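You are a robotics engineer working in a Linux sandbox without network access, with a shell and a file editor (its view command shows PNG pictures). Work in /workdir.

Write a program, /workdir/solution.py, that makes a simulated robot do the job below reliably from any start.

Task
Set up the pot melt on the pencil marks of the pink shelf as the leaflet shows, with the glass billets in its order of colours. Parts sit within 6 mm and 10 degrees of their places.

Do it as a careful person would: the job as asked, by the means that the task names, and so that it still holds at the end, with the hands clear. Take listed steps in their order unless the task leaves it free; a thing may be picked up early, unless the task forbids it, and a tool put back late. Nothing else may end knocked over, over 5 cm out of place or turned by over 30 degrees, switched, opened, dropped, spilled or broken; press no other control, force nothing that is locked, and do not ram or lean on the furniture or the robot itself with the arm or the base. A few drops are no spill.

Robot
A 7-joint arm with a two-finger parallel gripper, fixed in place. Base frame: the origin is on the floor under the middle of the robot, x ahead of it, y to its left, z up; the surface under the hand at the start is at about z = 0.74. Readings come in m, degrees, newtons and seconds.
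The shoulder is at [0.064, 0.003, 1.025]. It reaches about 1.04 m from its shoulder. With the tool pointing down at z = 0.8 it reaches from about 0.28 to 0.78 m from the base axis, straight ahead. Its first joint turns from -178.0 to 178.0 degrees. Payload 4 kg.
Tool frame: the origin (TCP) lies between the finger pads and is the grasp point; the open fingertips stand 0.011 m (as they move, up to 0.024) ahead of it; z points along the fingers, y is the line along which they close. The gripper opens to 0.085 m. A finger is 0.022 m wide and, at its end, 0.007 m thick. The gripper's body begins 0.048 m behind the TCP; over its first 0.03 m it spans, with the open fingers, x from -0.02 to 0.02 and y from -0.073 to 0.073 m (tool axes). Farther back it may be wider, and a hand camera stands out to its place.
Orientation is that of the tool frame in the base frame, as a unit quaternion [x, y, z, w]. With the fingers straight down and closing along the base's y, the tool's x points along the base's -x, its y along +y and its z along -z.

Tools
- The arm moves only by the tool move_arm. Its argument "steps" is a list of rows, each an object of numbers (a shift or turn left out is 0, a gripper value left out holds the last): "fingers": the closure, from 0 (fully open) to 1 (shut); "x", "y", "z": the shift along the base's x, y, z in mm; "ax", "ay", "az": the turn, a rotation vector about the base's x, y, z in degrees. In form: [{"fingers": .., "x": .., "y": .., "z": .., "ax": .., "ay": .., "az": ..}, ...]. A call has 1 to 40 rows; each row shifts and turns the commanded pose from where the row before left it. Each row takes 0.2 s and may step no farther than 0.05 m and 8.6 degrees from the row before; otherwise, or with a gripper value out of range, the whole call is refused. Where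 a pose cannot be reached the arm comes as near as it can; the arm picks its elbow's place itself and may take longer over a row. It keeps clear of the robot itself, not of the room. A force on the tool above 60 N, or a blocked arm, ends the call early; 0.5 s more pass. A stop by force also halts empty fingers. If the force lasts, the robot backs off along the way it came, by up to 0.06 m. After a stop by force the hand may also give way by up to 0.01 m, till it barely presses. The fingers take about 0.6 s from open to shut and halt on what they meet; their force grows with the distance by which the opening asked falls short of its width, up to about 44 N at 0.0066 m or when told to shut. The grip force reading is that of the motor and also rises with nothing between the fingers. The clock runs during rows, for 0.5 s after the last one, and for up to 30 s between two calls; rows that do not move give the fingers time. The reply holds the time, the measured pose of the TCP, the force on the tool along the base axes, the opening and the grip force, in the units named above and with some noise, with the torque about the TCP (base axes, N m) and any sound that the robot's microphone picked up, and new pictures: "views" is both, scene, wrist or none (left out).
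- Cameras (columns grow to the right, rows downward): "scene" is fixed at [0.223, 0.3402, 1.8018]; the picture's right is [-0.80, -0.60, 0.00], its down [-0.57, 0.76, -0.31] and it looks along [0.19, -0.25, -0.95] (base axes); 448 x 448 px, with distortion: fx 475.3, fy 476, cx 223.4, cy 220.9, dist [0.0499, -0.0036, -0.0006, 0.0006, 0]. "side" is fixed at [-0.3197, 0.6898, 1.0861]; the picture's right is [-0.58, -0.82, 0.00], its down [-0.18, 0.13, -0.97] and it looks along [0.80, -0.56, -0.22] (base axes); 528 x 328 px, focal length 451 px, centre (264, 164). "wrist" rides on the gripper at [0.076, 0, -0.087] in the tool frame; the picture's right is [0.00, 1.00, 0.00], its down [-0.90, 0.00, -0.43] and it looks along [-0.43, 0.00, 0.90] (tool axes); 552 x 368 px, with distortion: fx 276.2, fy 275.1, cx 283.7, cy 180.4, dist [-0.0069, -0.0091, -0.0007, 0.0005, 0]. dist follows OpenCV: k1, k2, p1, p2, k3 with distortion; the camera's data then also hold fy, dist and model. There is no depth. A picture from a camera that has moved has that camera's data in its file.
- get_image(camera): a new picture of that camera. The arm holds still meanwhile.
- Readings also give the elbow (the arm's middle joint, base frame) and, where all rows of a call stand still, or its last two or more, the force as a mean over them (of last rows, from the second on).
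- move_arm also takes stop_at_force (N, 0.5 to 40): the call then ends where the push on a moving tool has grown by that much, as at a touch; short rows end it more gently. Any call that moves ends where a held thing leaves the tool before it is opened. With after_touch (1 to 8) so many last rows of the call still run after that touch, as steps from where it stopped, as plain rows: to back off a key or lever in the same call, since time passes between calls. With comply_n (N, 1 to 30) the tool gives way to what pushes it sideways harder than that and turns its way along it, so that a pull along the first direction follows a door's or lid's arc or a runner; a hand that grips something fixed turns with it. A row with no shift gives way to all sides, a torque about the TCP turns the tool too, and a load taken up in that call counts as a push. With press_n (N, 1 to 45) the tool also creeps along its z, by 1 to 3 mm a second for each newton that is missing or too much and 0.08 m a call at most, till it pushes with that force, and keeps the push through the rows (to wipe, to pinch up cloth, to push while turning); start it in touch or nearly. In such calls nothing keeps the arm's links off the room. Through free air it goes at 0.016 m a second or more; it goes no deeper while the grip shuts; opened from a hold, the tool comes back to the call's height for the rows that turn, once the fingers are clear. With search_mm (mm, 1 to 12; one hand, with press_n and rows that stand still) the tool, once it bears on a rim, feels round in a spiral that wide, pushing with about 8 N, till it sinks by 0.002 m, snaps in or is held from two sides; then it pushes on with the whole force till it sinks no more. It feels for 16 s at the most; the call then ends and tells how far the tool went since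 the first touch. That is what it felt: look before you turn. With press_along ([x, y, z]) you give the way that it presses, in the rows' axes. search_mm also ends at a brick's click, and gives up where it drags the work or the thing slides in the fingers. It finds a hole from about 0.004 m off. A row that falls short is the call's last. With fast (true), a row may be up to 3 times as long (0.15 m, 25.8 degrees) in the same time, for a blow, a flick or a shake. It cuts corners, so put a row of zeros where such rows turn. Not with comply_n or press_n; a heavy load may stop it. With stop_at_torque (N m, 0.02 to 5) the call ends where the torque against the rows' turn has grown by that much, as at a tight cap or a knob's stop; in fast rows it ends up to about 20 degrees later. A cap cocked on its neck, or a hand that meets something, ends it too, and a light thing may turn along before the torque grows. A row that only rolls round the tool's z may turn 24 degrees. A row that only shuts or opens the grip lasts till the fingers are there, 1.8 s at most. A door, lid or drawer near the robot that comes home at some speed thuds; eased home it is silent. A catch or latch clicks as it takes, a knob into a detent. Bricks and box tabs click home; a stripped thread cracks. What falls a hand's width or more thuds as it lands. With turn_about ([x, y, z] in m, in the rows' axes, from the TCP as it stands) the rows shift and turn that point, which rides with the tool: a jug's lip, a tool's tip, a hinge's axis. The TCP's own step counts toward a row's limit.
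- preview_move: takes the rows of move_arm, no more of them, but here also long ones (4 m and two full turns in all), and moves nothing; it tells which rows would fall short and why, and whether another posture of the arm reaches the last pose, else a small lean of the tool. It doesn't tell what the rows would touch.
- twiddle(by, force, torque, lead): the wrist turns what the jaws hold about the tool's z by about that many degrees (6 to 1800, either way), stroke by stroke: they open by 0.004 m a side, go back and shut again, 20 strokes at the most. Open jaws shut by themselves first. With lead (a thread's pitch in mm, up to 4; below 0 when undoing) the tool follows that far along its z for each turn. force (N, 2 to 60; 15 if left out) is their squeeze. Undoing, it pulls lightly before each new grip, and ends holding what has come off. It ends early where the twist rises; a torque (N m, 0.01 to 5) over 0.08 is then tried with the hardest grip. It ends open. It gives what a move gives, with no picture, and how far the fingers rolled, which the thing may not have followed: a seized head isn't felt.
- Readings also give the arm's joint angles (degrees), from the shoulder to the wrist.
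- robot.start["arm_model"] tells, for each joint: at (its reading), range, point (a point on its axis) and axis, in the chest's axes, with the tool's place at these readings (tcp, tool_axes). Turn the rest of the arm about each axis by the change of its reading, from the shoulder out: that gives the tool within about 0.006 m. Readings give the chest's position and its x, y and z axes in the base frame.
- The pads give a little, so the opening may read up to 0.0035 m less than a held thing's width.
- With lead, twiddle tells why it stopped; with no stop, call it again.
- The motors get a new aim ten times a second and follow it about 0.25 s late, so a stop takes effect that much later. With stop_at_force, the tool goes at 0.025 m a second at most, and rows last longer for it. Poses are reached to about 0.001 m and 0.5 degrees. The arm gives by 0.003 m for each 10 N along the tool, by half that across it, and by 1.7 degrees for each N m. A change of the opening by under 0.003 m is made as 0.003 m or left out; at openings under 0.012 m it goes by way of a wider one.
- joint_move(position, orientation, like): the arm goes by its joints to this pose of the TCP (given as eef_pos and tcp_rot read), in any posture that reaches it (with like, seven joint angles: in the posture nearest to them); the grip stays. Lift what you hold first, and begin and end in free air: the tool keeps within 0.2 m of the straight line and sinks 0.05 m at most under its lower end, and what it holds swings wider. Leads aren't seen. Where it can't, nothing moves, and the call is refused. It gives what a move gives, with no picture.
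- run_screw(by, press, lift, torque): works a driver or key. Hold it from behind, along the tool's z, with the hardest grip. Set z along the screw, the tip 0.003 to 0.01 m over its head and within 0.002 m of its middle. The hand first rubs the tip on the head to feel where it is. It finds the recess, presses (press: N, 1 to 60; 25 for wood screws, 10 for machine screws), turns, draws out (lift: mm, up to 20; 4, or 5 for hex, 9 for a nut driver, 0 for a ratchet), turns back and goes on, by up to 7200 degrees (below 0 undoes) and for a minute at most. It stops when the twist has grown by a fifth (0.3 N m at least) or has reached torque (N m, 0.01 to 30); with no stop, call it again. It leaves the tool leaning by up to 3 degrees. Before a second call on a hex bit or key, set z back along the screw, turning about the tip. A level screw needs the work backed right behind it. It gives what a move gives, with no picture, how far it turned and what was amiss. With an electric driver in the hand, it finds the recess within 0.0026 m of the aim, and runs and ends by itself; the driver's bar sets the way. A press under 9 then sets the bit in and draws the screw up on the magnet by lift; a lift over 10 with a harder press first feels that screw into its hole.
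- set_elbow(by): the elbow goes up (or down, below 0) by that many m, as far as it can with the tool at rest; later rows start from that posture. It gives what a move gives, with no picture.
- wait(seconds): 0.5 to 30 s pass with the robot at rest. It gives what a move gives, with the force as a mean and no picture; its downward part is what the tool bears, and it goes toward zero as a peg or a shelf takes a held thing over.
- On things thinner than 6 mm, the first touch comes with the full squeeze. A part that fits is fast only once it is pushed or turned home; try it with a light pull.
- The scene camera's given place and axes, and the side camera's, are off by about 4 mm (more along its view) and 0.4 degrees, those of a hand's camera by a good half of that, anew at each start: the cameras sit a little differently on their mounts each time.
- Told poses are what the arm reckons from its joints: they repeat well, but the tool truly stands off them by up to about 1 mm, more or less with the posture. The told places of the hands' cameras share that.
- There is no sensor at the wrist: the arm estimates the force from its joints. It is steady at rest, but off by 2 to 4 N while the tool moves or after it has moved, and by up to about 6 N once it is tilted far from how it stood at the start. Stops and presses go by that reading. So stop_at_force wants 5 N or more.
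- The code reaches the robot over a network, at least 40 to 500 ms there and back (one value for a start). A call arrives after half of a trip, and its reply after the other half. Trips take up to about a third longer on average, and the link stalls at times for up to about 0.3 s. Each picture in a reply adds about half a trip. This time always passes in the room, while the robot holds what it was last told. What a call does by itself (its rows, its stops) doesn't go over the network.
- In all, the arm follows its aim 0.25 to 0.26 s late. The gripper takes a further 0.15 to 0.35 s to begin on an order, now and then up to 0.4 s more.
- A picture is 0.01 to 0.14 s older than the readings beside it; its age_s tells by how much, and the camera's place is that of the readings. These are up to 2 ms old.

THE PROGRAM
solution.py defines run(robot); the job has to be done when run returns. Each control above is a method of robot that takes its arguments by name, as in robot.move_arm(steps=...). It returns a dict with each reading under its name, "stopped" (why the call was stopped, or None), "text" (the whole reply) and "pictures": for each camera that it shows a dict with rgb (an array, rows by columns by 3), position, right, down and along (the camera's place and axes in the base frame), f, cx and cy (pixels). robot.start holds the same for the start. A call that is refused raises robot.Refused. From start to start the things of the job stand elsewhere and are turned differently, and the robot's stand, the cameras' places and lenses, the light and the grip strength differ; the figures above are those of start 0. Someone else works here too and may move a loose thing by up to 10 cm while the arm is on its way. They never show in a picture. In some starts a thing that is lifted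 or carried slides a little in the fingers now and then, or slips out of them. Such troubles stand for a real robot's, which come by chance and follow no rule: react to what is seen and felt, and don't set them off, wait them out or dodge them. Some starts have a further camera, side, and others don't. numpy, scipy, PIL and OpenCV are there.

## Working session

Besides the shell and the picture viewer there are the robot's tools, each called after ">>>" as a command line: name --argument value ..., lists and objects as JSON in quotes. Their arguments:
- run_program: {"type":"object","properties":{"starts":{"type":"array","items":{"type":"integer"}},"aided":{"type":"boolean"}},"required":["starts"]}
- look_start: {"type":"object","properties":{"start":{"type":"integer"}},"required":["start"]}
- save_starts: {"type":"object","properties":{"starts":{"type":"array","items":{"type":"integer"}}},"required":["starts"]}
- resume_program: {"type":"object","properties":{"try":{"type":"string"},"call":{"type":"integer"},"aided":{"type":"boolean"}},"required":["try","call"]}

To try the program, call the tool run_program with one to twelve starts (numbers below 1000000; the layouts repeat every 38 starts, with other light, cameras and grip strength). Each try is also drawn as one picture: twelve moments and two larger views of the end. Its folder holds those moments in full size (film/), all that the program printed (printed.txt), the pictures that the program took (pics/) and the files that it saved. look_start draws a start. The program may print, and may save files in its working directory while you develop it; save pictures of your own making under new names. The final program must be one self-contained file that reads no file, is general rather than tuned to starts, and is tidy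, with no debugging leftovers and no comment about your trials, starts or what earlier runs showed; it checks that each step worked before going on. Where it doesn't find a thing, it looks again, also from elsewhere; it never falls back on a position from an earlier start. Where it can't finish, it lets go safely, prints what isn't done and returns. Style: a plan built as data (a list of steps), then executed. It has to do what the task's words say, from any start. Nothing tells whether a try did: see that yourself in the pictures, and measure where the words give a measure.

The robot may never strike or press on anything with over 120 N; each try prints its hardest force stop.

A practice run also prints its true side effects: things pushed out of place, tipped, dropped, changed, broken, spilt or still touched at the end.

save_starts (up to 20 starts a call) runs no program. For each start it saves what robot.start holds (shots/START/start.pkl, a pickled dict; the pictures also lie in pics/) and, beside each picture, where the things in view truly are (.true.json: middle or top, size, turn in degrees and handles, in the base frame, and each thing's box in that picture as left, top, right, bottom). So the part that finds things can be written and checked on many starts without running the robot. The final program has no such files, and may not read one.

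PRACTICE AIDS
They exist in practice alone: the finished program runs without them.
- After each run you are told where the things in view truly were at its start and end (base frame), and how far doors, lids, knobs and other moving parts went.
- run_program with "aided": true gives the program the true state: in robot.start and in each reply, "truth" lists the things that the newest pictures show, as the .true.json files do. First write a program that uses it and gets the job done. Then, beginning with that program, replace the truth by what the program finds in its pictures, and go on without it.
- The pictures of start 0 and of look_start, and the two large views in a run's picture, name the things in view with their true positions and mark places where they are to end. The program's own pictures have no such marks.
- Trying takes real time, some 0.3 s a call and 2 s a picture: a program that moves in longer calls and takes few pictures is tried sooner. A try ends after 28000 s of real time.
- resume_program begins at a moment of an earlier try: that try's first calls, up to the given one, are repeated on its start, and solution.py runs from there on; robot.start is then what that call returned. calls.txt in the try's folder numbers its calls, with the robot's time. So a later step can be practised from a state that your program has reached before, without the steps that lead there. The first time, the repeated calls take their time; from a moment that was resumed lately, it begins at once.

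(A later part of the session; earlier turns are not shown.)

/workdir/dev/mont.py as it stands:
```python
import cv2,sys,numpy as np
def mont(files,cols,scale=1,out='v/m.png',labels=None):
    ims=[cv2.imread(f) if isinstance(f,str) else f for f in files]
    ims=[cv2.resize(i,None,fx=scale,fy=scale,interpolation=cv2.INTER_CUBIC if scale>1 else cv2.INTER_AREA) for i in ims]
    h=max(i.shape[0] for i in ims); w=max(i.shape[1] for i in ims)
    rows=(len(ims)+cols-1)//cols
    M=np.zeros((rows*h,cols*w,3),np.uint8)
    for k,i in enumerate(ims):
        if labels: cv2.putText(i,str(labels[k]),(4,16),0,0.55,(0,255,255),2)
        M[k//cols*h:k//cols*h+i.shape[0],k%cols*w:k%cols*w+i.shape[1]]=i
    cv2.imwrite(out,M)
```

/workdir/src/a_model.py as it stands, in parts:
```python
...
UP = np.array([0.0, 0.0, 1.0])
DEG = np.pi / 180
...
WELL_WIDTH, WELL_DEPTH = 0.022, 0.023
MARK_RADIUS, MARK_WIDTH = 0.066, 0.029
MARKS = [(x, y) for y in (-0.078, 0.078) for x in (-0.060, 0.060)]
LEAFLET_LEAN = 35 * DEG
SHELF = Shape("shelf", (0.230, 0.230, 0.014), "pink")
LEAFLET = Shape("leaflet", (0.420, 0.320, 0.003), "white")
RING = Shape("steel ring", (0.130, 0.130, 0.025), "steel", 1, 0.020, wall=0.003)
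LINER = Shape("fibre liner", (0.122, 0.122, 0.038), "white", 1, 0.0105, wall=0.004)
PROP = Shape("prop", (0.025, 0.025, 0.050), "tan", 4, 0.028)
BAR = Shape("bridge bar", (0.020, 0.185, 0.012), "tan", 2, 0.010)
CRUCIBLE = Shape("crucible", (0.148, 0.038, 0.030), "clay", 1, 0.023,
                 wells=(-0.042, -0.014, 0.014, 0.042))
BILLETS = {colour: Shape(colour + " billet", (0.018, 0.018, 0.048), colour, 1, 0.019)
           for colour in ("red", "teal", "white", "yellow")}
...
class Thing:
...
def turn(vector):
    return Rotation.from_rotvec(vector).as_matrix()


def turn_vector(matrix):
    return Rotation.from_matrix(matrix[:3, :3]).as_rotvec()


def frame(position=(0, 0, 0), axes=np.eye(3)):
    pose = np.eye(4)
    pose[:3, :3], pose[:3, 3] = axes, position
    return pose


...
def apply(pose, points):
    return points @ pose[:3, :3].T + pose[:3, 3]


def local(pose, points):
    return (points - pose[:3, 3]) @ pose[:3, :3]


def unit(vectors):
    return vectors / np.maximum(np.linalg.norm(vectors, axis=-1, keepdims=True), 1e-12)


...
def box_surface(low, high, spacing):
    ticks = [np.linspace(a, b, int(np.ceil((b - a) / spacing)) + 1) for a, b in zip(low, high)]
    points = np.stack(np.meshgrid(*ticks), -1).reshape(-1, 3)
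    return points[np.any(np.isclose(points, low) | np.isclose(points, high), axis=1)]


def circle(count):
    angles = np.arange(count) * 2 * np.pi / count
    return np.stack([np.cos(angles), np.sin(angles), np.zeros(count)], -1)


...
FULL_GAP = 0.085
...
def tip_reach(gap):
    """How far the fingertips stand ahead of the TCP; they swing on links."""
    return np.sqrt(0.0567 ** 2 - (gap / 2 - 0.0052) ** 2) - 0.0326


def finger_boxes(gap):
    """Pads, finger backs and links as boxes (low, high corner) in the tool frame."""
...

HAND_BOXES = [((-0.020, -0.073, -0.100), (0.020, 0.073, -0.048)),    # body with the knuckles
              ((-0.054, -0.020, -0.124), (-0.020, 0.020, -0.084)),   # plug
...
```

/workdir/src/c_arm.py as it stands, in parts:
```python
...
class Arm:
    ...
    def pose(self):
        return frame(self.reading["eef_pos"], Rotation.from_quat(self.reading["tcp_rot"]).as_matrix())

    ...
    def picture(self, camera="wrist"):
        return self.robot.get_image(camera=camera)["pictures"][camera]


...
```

```bash
cd /workdir; cat > dev/show.py <<'E'
import sys,pickle; sys.path.insert(0,'/workdir/dev')
from mont import *
def show(run,tags,cols=3,scale=1,out='v/m1.png',gamma=0.8):
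    L=pickle.load(open(f'/workdir/runs/{run}/log.pkl','rb'))
    ims=[];lab=[]
    for t in tags:
        for i,e in enumerate(L):
            if (i==t if isinstance(t,int) else e['tag']==t):
                ims.append((255*(e['pic']['rgb'][...,::-1]/255.)**gamma).astype(np.uint8)); lab.append(f"{i} {e['tag']}")
                break
    mont(ims,cols,scale,out,lab)
E
python3 -c "
import sys; sys.path.insert(0,'dev')
from show import *
show('008_start2',list(range(1,13)),3,0.9,'v/m1.png')
show('008_start3',['far steel ring','shut steel ring','hover steel ring','far fibre liner','hover fibre liner','low fibre liner','hover prop','low bridge bar','hover crucible','near white billet','hover white billet','low white billet'],3,1,'v/m2.png')
"
```

```text
(no output)
```

View /workdir/v/m1.png

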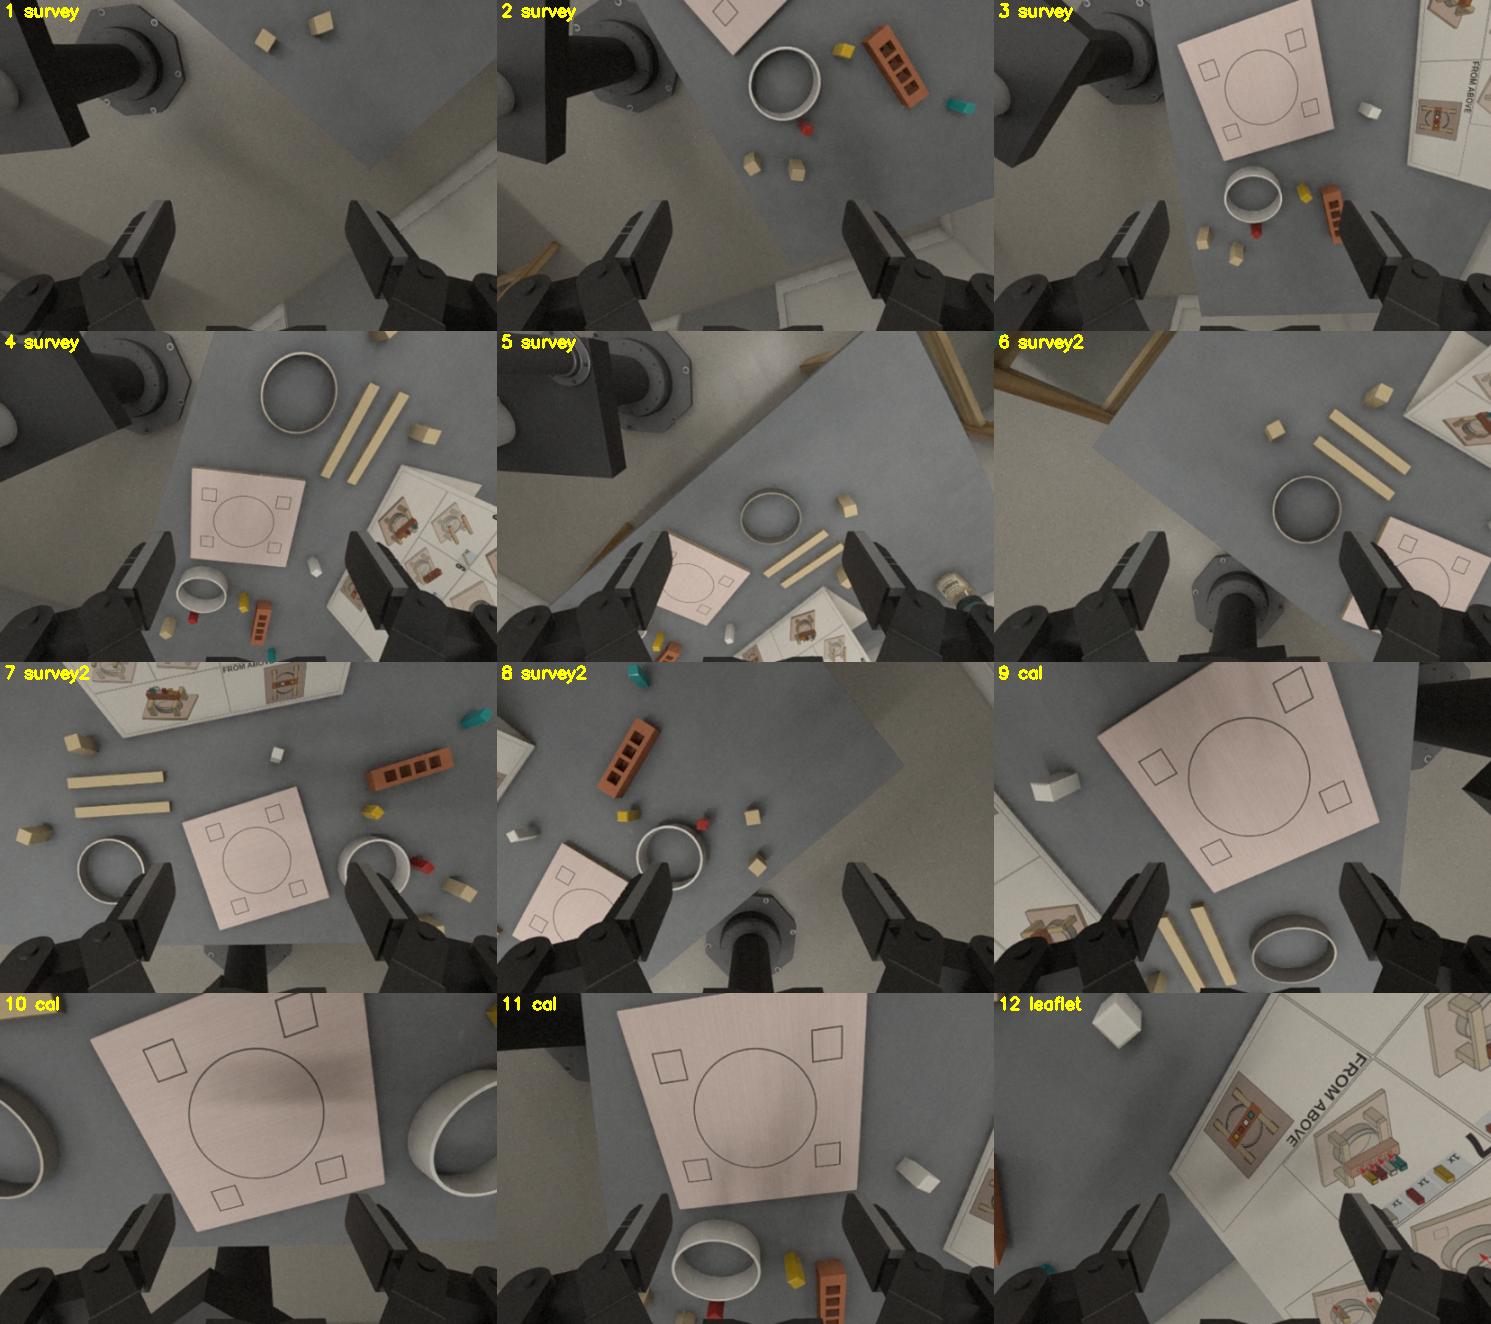

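View /workdir/v/m2.png

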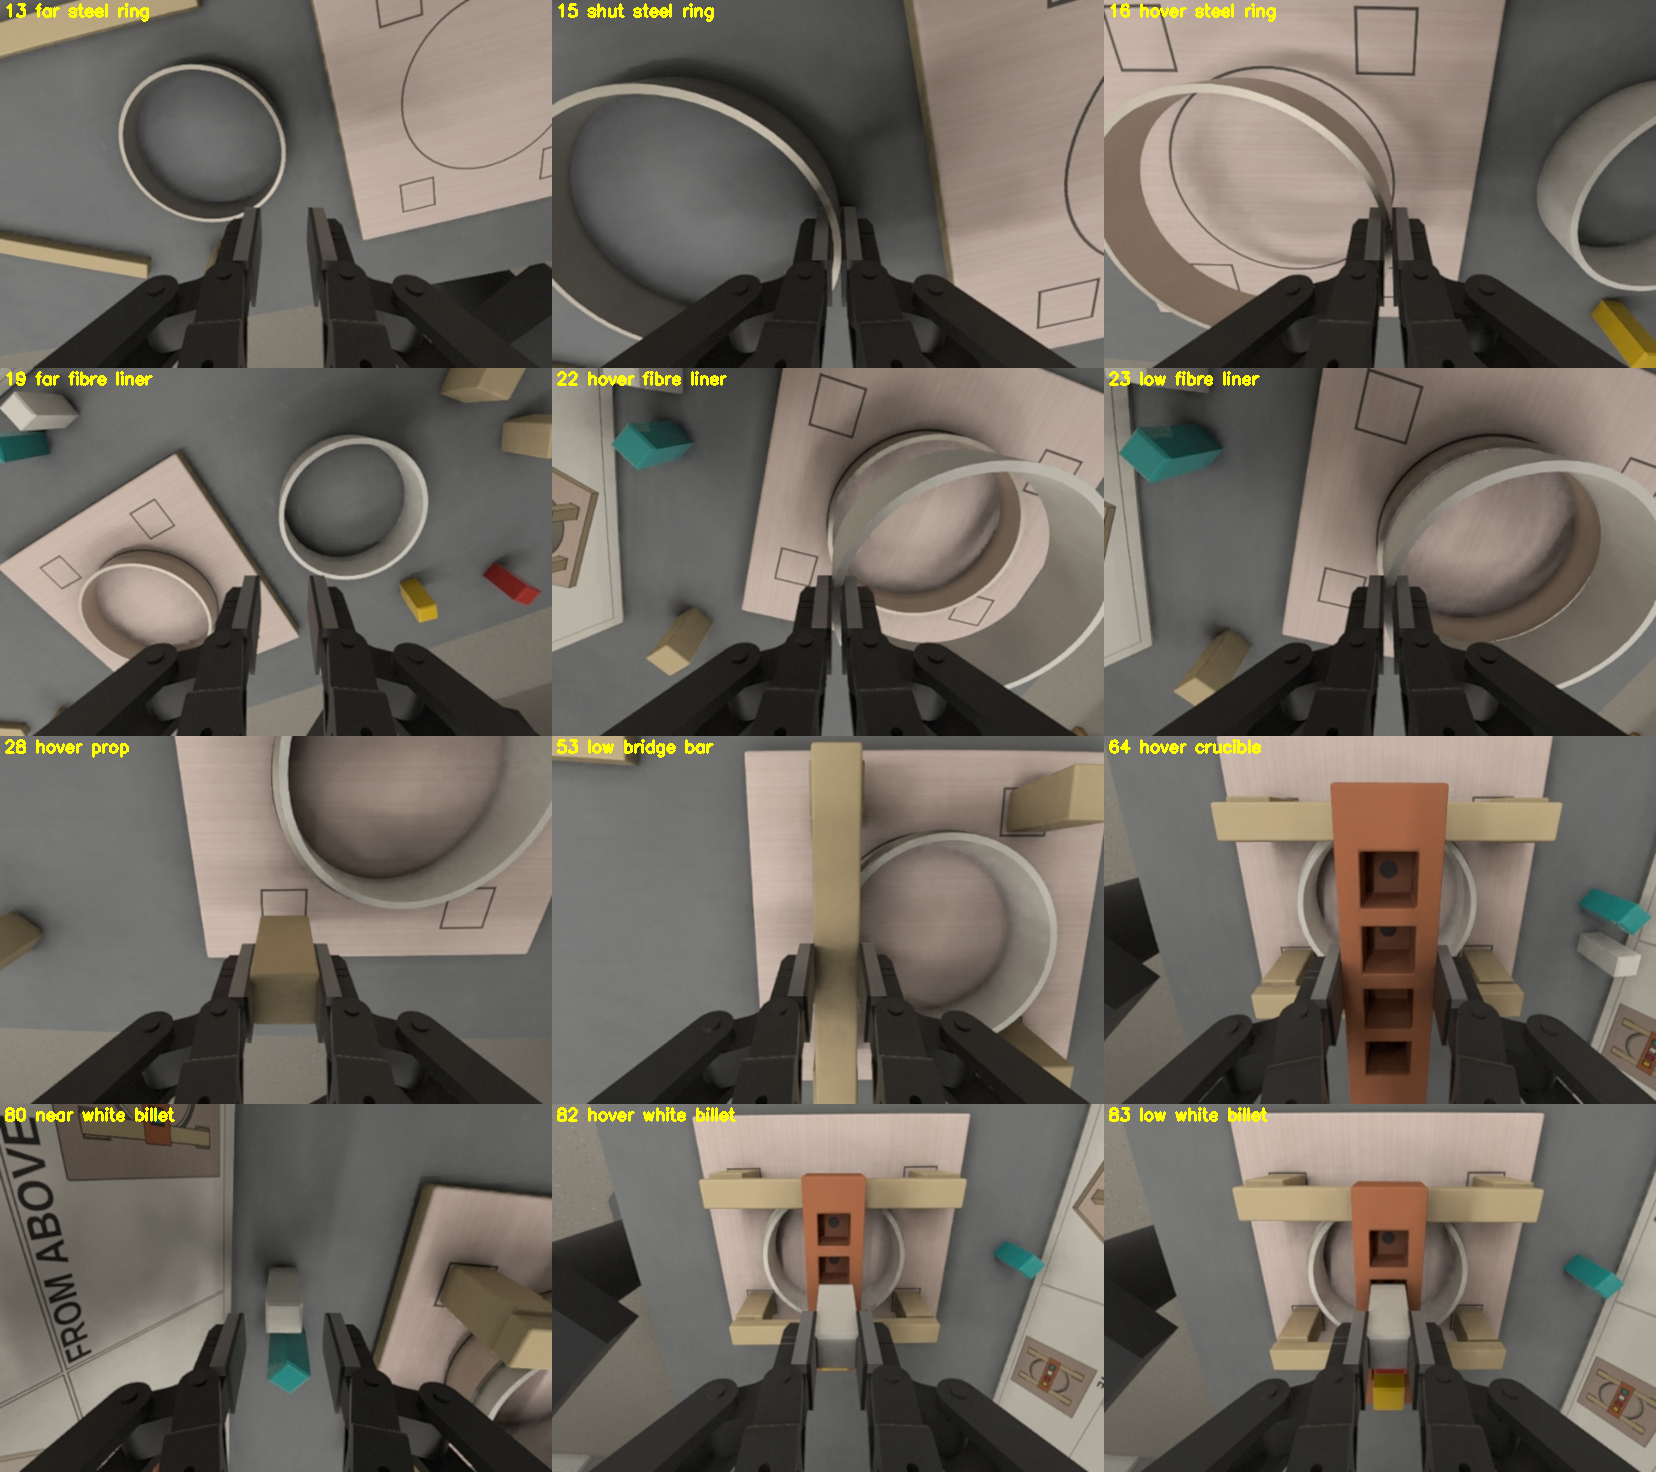

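```bash
cd /workdir; cat > src/b_fit.py <<'E'
# ---------------------------------------------------------------- fitting shapes to pictures

class View:
    """A picture with its camera; mount corrects the camera's told pose."""

    def __init__(self, picture, tool=None, gap=FULL_GAP, mount=np.eye(4)):
        axes = np.stack([picture[key] for key in ("right", "down", "along")], 1)
        self.told = frame(picture["position"], Rotation.from_matrix(axes).as_matrix())
        self.pose = self.told @ mount
        self.focal = np.array([picture["f"], picture.get("fy", picture["f"])])
        self.centre = np.array([picture["cx"], picture["cy"]])
        self.dist = np.array(picture.get("dist", np.zeros(5)), float)
        self.image = cv2.GaussianBlur(picture["rgb"].astype(np.float32), (0, 0), 0.7)
        self.size = np.array(self.image.shape[1::-1])
        self.tool, self.gap = tool, gap
        self.hand = np.zeros(self.image.shape[:2], np.uint8)
        if tool is not None:
            for low, high in finger_boxes(gap):
                self.paint(self.hand, apply(tool, box_surface(low, high, 1.0)))
            for side in (1, -1):
                self.paint(self.hand, apply(tool, link_corners(gap) * (1, side, 1)))
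            self.hand = cv2.dilate(self.hand, np.ones((5, 5), np.uint8))

    @property
    def eye(self):
        return self.pose[:3, 3]

    def project(self, points):
        p = local(self.pose, points)
        depth = np.maximum(p[..., 2], 1e-3)
        x, y = np.clip(p[..., 0] / depth, -2, 2), np.clip(p[..., 1] / depth, -2, 2)
        k1, k2, p1, p2, k3 = self.dist
        r2 = np.minimum(x * x + y * y, 2)
        radial = 1 + r2 * (k1 + r2 * (k2 + r2 * k3))
        return np.stack([x * radial + 2 * p1 * x * y + p2 * (r2 + 2 * x * x),
                         y * radial + 2 * p2 * x * y + p1 * (r2 + 2 * y * y)], -1) * self.focal + self.centre

    def inside(self, pixels, border=0):
        return np.all((pixels >= border) & (pixels <= self.size - 1 - border), axis=-1)

    def lookup(self, mask, pixels):
        index = np.clip(np.rint(pixels).astype(int), 0, self.size - 1)
        return mask[index[..., 1], index[..., 0]]

    def sample(self, pixels):
        """Colours at an array (rows, columns, 2) of pixel positions."""
        return cv2.remap(self.image, pixels.astype(np.float32), None, cv2.INTER_CUBIC,
                         borderMode=cv2.BORDER_REPLICATE)

    def paint(self, mask, points):
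        """Fill the outline of the points into a mask."""
        cv2.fillConvexPoly(mask, cv2.convexHull(np.rint(self.project(points)).astype(np.int32)), 1)

    def visible(self, points, things, held=False):
        """Which points lie in the picture and are hidden neither by the things nor by the hand."""
        pixels = self.project(points)
        clear = self.inside(pixels, 3)
        covered = self.lookup(self.hand, pixels) > 0
        if held:   # between the pads, only what lies in front of the point hides it
            eye, p = local(self.tool, self.eye), local(self.tool, points)
            covered &= np.any([crosses_box(eye, p, np.add(low, 3e-4), np.subtract(high, 3e-4))
                               for low, high in finger_boxes(self.gap + 0.002)], 0) \
                | (np.abs(p[:, 1]) > self.gap / 2 + 0.004)
        clear &= ~covered
        for thing in things:
            clear[clear] = ~hides(thing, self.eye, points[clear])
        return clear


def crosses_box(eye, points, low, high):
    rays = points - eye
    rays[np.abs(rays) < 1e-9] = 1e-9
    a, b = (low - eye) / rays, (high - eye) / rays
    return np.maximum(np.minimum(a, b).max(axis=1), 0) < np.minimum(np.maximum(a, b).min(axis=1), 1)


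def hides(thing, eye, points, skin=2e-4):
    """Whether the thing lies between the eye and each of the points."""
    shape, eye, points = thing.shape, local(thing.pose, eye), local(thing.pose, points)
    half = shape.half - skin
    if not shape.wall:
        return crosses_box(eye, points, -half, half)
    rays = points - eye
    ends = (np.array([[-half[2]], [half[2]]]) - eye[2]) / np.where(np.abs(rays[:, 2]) < 1e-9, 1e-9, rays[:, 2])
    first, last = np.maximum(ends.min(axis=0), 0), np.minimum(ends.max(axis=0), 1)
    nearest = np.clip(-rays[:, :2] @ eye[:2] / np.maximum((rays[:, :2] ** 2).sum(axis=1), 1e-12), first, last)
    radii = [np.linalg.norm(eye[:2] + rays[:, :2] * t[:, None], axis=1) for t in (nearest, first, last)]
    return (first < last) & (radii[0] < half[0]) & (np.maximum(*radii[1:]) > half[0] - shape.wall + 2 * skin)


def segment(a, b, spacing, inset):
    """Points and directions along a line, kept away from its ends."""
    a, b = np.array(a, float), np.array(b, float)
    length = np.linalg.norm(b - a)
    steps = np.linspace(inset, length - inset, max(int(length / spacing), 2))[:, None]
    return np.hstack([a + steps * (b - a) / length, np.tile((b - a) / length, (len(steps), 1))])


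def rectangle(centre, half, spacing, inset=0.003):
    corners = [np.add(centre, (x * half[0], y * half[1], 0)) for x, y in ((-1, -1), (1, -1), (1, 1), (-1, 1))]
    return np.vstack([segment(a, b, spacing, inset) for a, b in zip(corners, corners[1:] + corners[:1])])


def hoop(radius, height, count):
    points = circle(count)
    return np.hstack([points * radius + UP * height, np.cross(UP, points)])


def box_edges(half, spacing, inset):
    edges = [rectangle(UP * z, half, spacing, inset) for z in (half[2], -half[2])]
    return np.vstack(edges + [segment(half * (x, y, -1), half * (x, y, 1), spacing, min(inset, half[2] / 2))
                              for x in (-1, 1) for y in (-1, 1)])


@lru_cache(None)
def contours(shape):
    """Points on a shape's edges and on its drawn lines: rows of position, direction, is-line."""
    half, lines = shape.half, np.zeros((0, 6))
    if shape is SHELF:
        edges = rectangle(UP * half[2], half, 0.012, 0.008)
        lines = np.vstack([hoop(MARK_RADIUS, half[2], 60)] + [
            rectangle((x, y, half[2]), (MARK_WIDTH / 2,) * 2, 0.006, 0.005) for x, y in MARKS])
    elif shape is LEAFLET:
        edges = rectangle(UP * half[2], half, 0.008, 0.008)
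    elif shape.wall:
        edges = np.vstack([hoop(half[0] - inward, z, 72) for inward in (0, shape.wall) for z in (half[2], -half[2])])
    else:
        edges = np.vstack([box_edges(half, 0.003 if max(half) < 0.03 else 0.0045, 0.003)] + [
            rectangle((x, 0, half[2]), (WELL_WIDTH / 2,) * 2, 0.005) for x in shape.wells])
    return np.hstack([np.vstack([edges, lines]), (np.arange(len(edges) + len(lines)) >= len(edges))[:, None]])


@dataclass
class Match:
    """Model points and the edges that the picture shows next to them."""
    points: np.ndarray
    slope: np.ndarray         # pixels across the edge for each m that the point moves
    offset: np.ndarray        # pixels from the point to the edge
    weight: np.ndarray        # 0 where there is no edge
    share: float              # how much of the shape's outline is in sight

    def rows(self, pivot):
        """Pixels across the edges for shifts along and turns about the pivot's axes."""
        arms = np.cross(self.points - pivot[:3, 3], self.slope)
        return np.hstack([self.slope @ pivot[:3, :3], arms @ pivot[:3, :3]])

    @property
    def support(self):
        return float(np.mean((self.weight > 0) * np.exp(-(self.offset / 1.2) ** 4))) if len(self.offset) else 0.0


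def match(view, thing, others, reach, held=False):
    """Look up to reach pixels to either side of each visible model point for its edge."""
    model = contours(thing.shape)
    points, along = apply(thing.pose, model[:, :3]), model[:, 3:6] @ thing.pose[:3, :3].T
    facing = ~hides(thing, view.eye, points)
    keep = facing & view.visible(points, others, held)
    if not keep.any():
        return Match(np.zeros((0, 3)), np.zeros((0, 3)), np.zeros(0), np.zeros(0), 0.0)
    points, along, is_line = points[keep], along[keep], model[keep, 6] > 0
    pixels = view.project(points)
    motion = np.stack([(view.project(points + 1e-4 * axis) - pixels) / 1e-4 for axis in np.eye(3)], -1)
    tangent = unit(np.einsum("nij,nj->ni", motion, along))
    normal = tangent[:, ::-1] * (1, -1)
    steps = np.arange(-2 * reach - 5, 2 * reach + 6) / 2
    line = pixels[:, None] + steps[None, :, None] * normal[:, None]
    profile = sum(view.sample(line + side * tangent[:, None]) for side in (-1.2, 0, 1.2)) / 3
    level = profile.mean(axis=2)
    rise = np.linalg.norm(profile[:, 5:-3] - profile[:, 3:-5], axis=2) / np.sqrt(3)
    dip = (np.minimum(level[:, 8:], level[:, :-8]) + (level[:, 8:] + level[:, :-8]) / 2) / 2 - level[:, 4:-4]
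    strength = np.where(is_line[:, None], dip / 2, rise) / (level[:, 4:-4] + 25)
    left, mid, right = strength[:, :-2], strength[:, 1:-1], strength[:, 2:]
    steps = steps[5:-5]
    peaks = (mid >= left) & (mid > right) & (mid > 0.014)
    merit = peaks * np.minimum(mid, 0.08) * np.exp(-(steps / reach) ** 2 * 1.5)
    best = merit.argmax(axis=1)
    a, b, c = (values[np.arange(len(best)), best] for values in (left, mid, right))
    offset = steps[best] + np.clip((a - c) / np.minimum(a - 2 * b + c, -1e-9), -1, 1) / 4
    weight = (merit.max(axis=1) > 0) * np.clip(b / 0.06, 0, 1)
    return Match(points, np.einsum("ni,nij->nj", normal, motion), offset, weight, keep.sum() / facing.sum())


def solve(rows, offset, weight, spread, so_far, width):
    """One robust least-squares step, with a prior of that spread about the first guess."""
    scaled, step = rows * spread, np.zeros(len(spread))
    pull = so_far / np.maximum(spread, 1e-12)
    for _ in range(4):
        w = weight / (1 + ((offset - scaled @ step) / width) ** 2) ** 2
        step = np.linalg.solve((scaled.T * w) @ scaled + np.eye(len(spread)), (scaled.T * w) @ offset - pull)
    return step * spread


def nudged(pose, pivot, step):
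    return pivot @ frame(step[:3], turn(step[3:])) @ np.linalg.inv(pivot) @ pose


FLAT = np.array([0.02, 0.02, 0, 0, 0, 0.5])
FREE = np.array([0.02, 0.02, 0.005, 0.15, 0.15, 0.5])


def fit(view, thing, others, spread=FLAT, reach=4, pivot=None):
    """The pose near the thing's that fits the picture best, and its match.

    With a pivot the thing is held, and the spread counts along and about the pivot's axes.
    """
    fitted, so_far, held = Thing(thing.shape, thing.pose), np.zeros(6), pivot is not None
    for span in (reach, reach, max(reach // 2, 2), 2, 2):
        found = match(view, fitted, others, span, held)
        centre = pivot if held else frame(fitted.pose[:3, 3])
        step = solve(found.rows(centre), found.offset, found.weight, spread, so_far, span / 2)
        fitted.pose, so_far = nudged(fitted.pose, centre, step), so_far + step
    return fitted.pose, match(view, fitted, others, 2, held)


def calibrate(views, shelf):
    """Fit the hand camera's mount and the shelf's pose to views of the shelf from several sides."""
    mount, so_far = np.eye(4), np.zeros(12)
    spread = np.r_[FLAT, [0.004] * 3, [0.01] * 3]
    for span in (9, 9, 5, 3, 2, 2):
        for view in views:
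            view.pose = view.told @ mount
        found = [match(view, shelf, [], span) for view in views]
        centre = frame(shelf.pose[:3, 3])
        rows = np.vstack([np.hstack([m.rows(centre), -m.rows(view.pose)]) for m, view in zip(found, views)])
        step = solve(rows, np.concatenate([m.offset for m in found]),
                     np.concatenate([m.weight for m in found]), spread, so_far, span / 2)
        shelf.pose, so_far = nudged(shelf.pose, centre, step[:6]), so_far + step
        mount = mount @ frame(step[6:9], turn(step[9:]))
    return mount, min(m.support for m in found)


E
python3 - <<'E'
s=open('src/a_model.py').read()
s=s.replace('''HAND_BOXES = [''','''def link_corners(gap):
    """Corners round the outer link of the finger on the tool's +y side."""
    y, z = gap / 2, tip_reach(gap)
    return np.array([(x, *yz) for x in (-0.014, 0.014) for yz in (
        (y + 0.020, z - 0.041), (y + 0.034, z - 0.042), (0.072, -0.068), (0.060, -0.080), (0.030, -0.060))])


HAND_BOXES = [''')
open('src/a_model.py','w').write(s)
E
cat > dev/lib.py <<'E'
import sys,pickle,glob,time; sys.path.insert(0,'/workdir/dev')
import numpy as np
np.set_printoptions(precision=2,suppress=True,linewidth=170)
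import os
for f in ('a_model','b_fit','b_find','c_arm'):
    if os.path.exists(f'/workdir/src/{f}.py'): exec(compile(open(f'/workdir/src/{f}.py').read(),f,'exec'))
from mont import mont
NAMES={'marked melt shelf':SHELF,'steel melt ring':RING,'fibre liner':LINER,'square shelf prop':PROP,'bridge bar':BAR,'four-well crucible':CRUCIBLE,'pot melt leaflet':LEAFLET,**{c+' glass billet':s for c,s in BILLETS.items()}}
def true_things(truth):
    out=[]
    for t in truth:
        if t['name'] not in NAMES: continue
        s=NAMES[t['name']]; R=turn(UP*t['yaw']*DEG)
        if s is LEAFLET: R=R@turn((np.pi/2-LEAFLET_LEAN,0,0))
        c=np.array(t['centre'])
        if s is RING and abs(c[2]-0.752)<0.0011: c[2]=0.7525
        if s is RING and abs(c[2]-0.766)<0.0011: c[2]=0.7665
        th=Thing(s,frame(c,R)); th.tilt=t['tilt']; out.append(th)
    return out
def load(run): return pickle.load(open(f'/workdir/runs/{run}/log.pkl','rb'))
RUNS=['007_start0']+sorted(os.path.basename(d) for d in glob.glob('/workdir/runs/008_*'))
def mount_of(L):
    views=[View(e['pic'],e['tool'],e['gap']) for e in L if e['tag']=='cal']
    sh=[t for t in true_things(L[0]['truth']) if t.shape is SHELF][0]
    m,sup=calibrate(views,sh); return m,sh,sup
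def draw(view,things,held=None,scale=2,gamma=0.8,hand=True):
    im=(255*(np.clip(view.image[...,::-1],0,255)/255.)**gamma).astype(np.uint8)
    im=cv2.resize(im,None,fx=scale,fy=scale,interpolation=cv2.INTER_CUBIC)
    if hand:
        for c in cv2.findContours(view.hand,cv2.RETR_LIST,cv2.CHAIN_APPROX_NONE)[0]:
            cv2.polylines(im,[(c*scale).astype(np.int32)],True,(255,0,255),1)
    for t in things:
        m=match(view,t,[o for o in things if o is not t],2,t is held)
        for p,o,w in zip(view.project(m.points),m.offset,m.weight):
            cv2.circle(im,tuple(np.rint((p+0.5)*scale-0.5).astype(int)),1,(0,0,255) if w==0 else (0,255,0) if abs(o)<1 else (0,255,255),-1)
    return im
E
cat > dev/t1.py <<'E'
from lib import *
for run in RUNS:
    L=load(run); t0=time.time(); m,sh,sup=mount_of(L)
    tr=[t for t in true_things(L[0]['truth']) if t.shape is SHELF][0]
    out=[]
    for e in L:
        if e['tag']=='cal':
            v=View(e['pic'],e['tool'],e['gap'],m); p,mm=fit(v,sh,[],np.array([.02,.02,.02,0,0,.5])); out.append((p-sh.pose)[:3,3]*1000)
    print(run,m[:3,3]*1000,turn_vector(m)/DEG,round(sup,2),(sh.pose-tr.pose)[:3,3]*1000,np.array(out).ravel(),round(time.time()-t0,2))
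L=load('008_start3'); m,sh,_=mount_of(L); ims=[]
for i in (7,10,22,82):
    e=L[i]; v=View(e['pic'],e['tool'],e['gap'],m); T=true_things(e['truth']); held=[t for t in T if t.shape.name==e['held']]
    ims.append(draw(v,T,held[0] if held else None,1.5))
mont(ims,2,1,'/workdir/v/m1.png')
E
cd dev; python3 t1.py
```

```text
007_start0 [-0.19  1.23 -1.36] [-0.17  0.17  0.14] 1.0 [-0.03  0.22  0.  ] [ 0.11 -0.01  0.03 -0.09 -0.1   0.01 -0.02  0.13 -0.04] 0.12
008_start10 [-0.15  0.8  -2.03] [-0.01  0.19  0.06] 0.99 [-0.73 -0.04  0.  ] [ 0.1  -0.01  0.26 -0.09 -0.13 -0.09 -0.04  0.07 -0.23] 0.09
008_start14 [-0.47  2.07 -1.23] [-0.1   0.12  0.06] 0.99 [-0.9  -0.32  0.  ] [-0.04  0.01 -0.04  0.04  0.05  0.07  0.03 -0.04 -0.05] 0.1
008_start17 [ 1.64  0.5  -4.02] [-0.13 -0.1  -0.1 ] 0.99 [1.09 0.84 0.  ] [-0.09 -0.02  0.23  0.09  0.08 -0.2  -0.01 -0.11  0.04] 0.09
008_start2 [-1.54  0.18 -2.05] [-0.26 -0.01 -0.  ] 0.99 [0.45 0.09 0.  ] [-0.01 -0.13 -0.19 -0.17  0.09 -0.18  0.11  0.07  0.35] 0.09
008_start21 [-0.5  -0.97 -0.71] [0.03 0.07 0.07] 0.99 [0.39 0.4  0.  ] [-0.01  0.04  0.06  0.03 -0.04 -0.18 -0.07 -0.01  0.16] 0.08
008_start23 [ 1.03  0.74 -0.69] [-0.08  0.38  0.16] 0.99 [-0.66  0.69  0.  ] [ 0.12  0.07 -0.03 -0.04 -0.14  0.05 -0.07  0.14 -0.02] 0.1
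008_start3 [-0.02  0.31  2.94] [-0.12  0.16 -0.04] 0.99 [-0.59 -0.18  0.  ] [ 0.09 -0.09 -0.07 -0.16 -0.03 -0.06  0.04  0.12  0.15] 0.1
008_start5 [ 2.53  0.09 -1.14] [-0.    0.11 -0.06] 0.99 [-0.79  0.56  0.  ] [ 0.06 -0.    0.22 -0.01 -0.04 -0.09 -0.01  0.01 -0.1 ] 0.07
```

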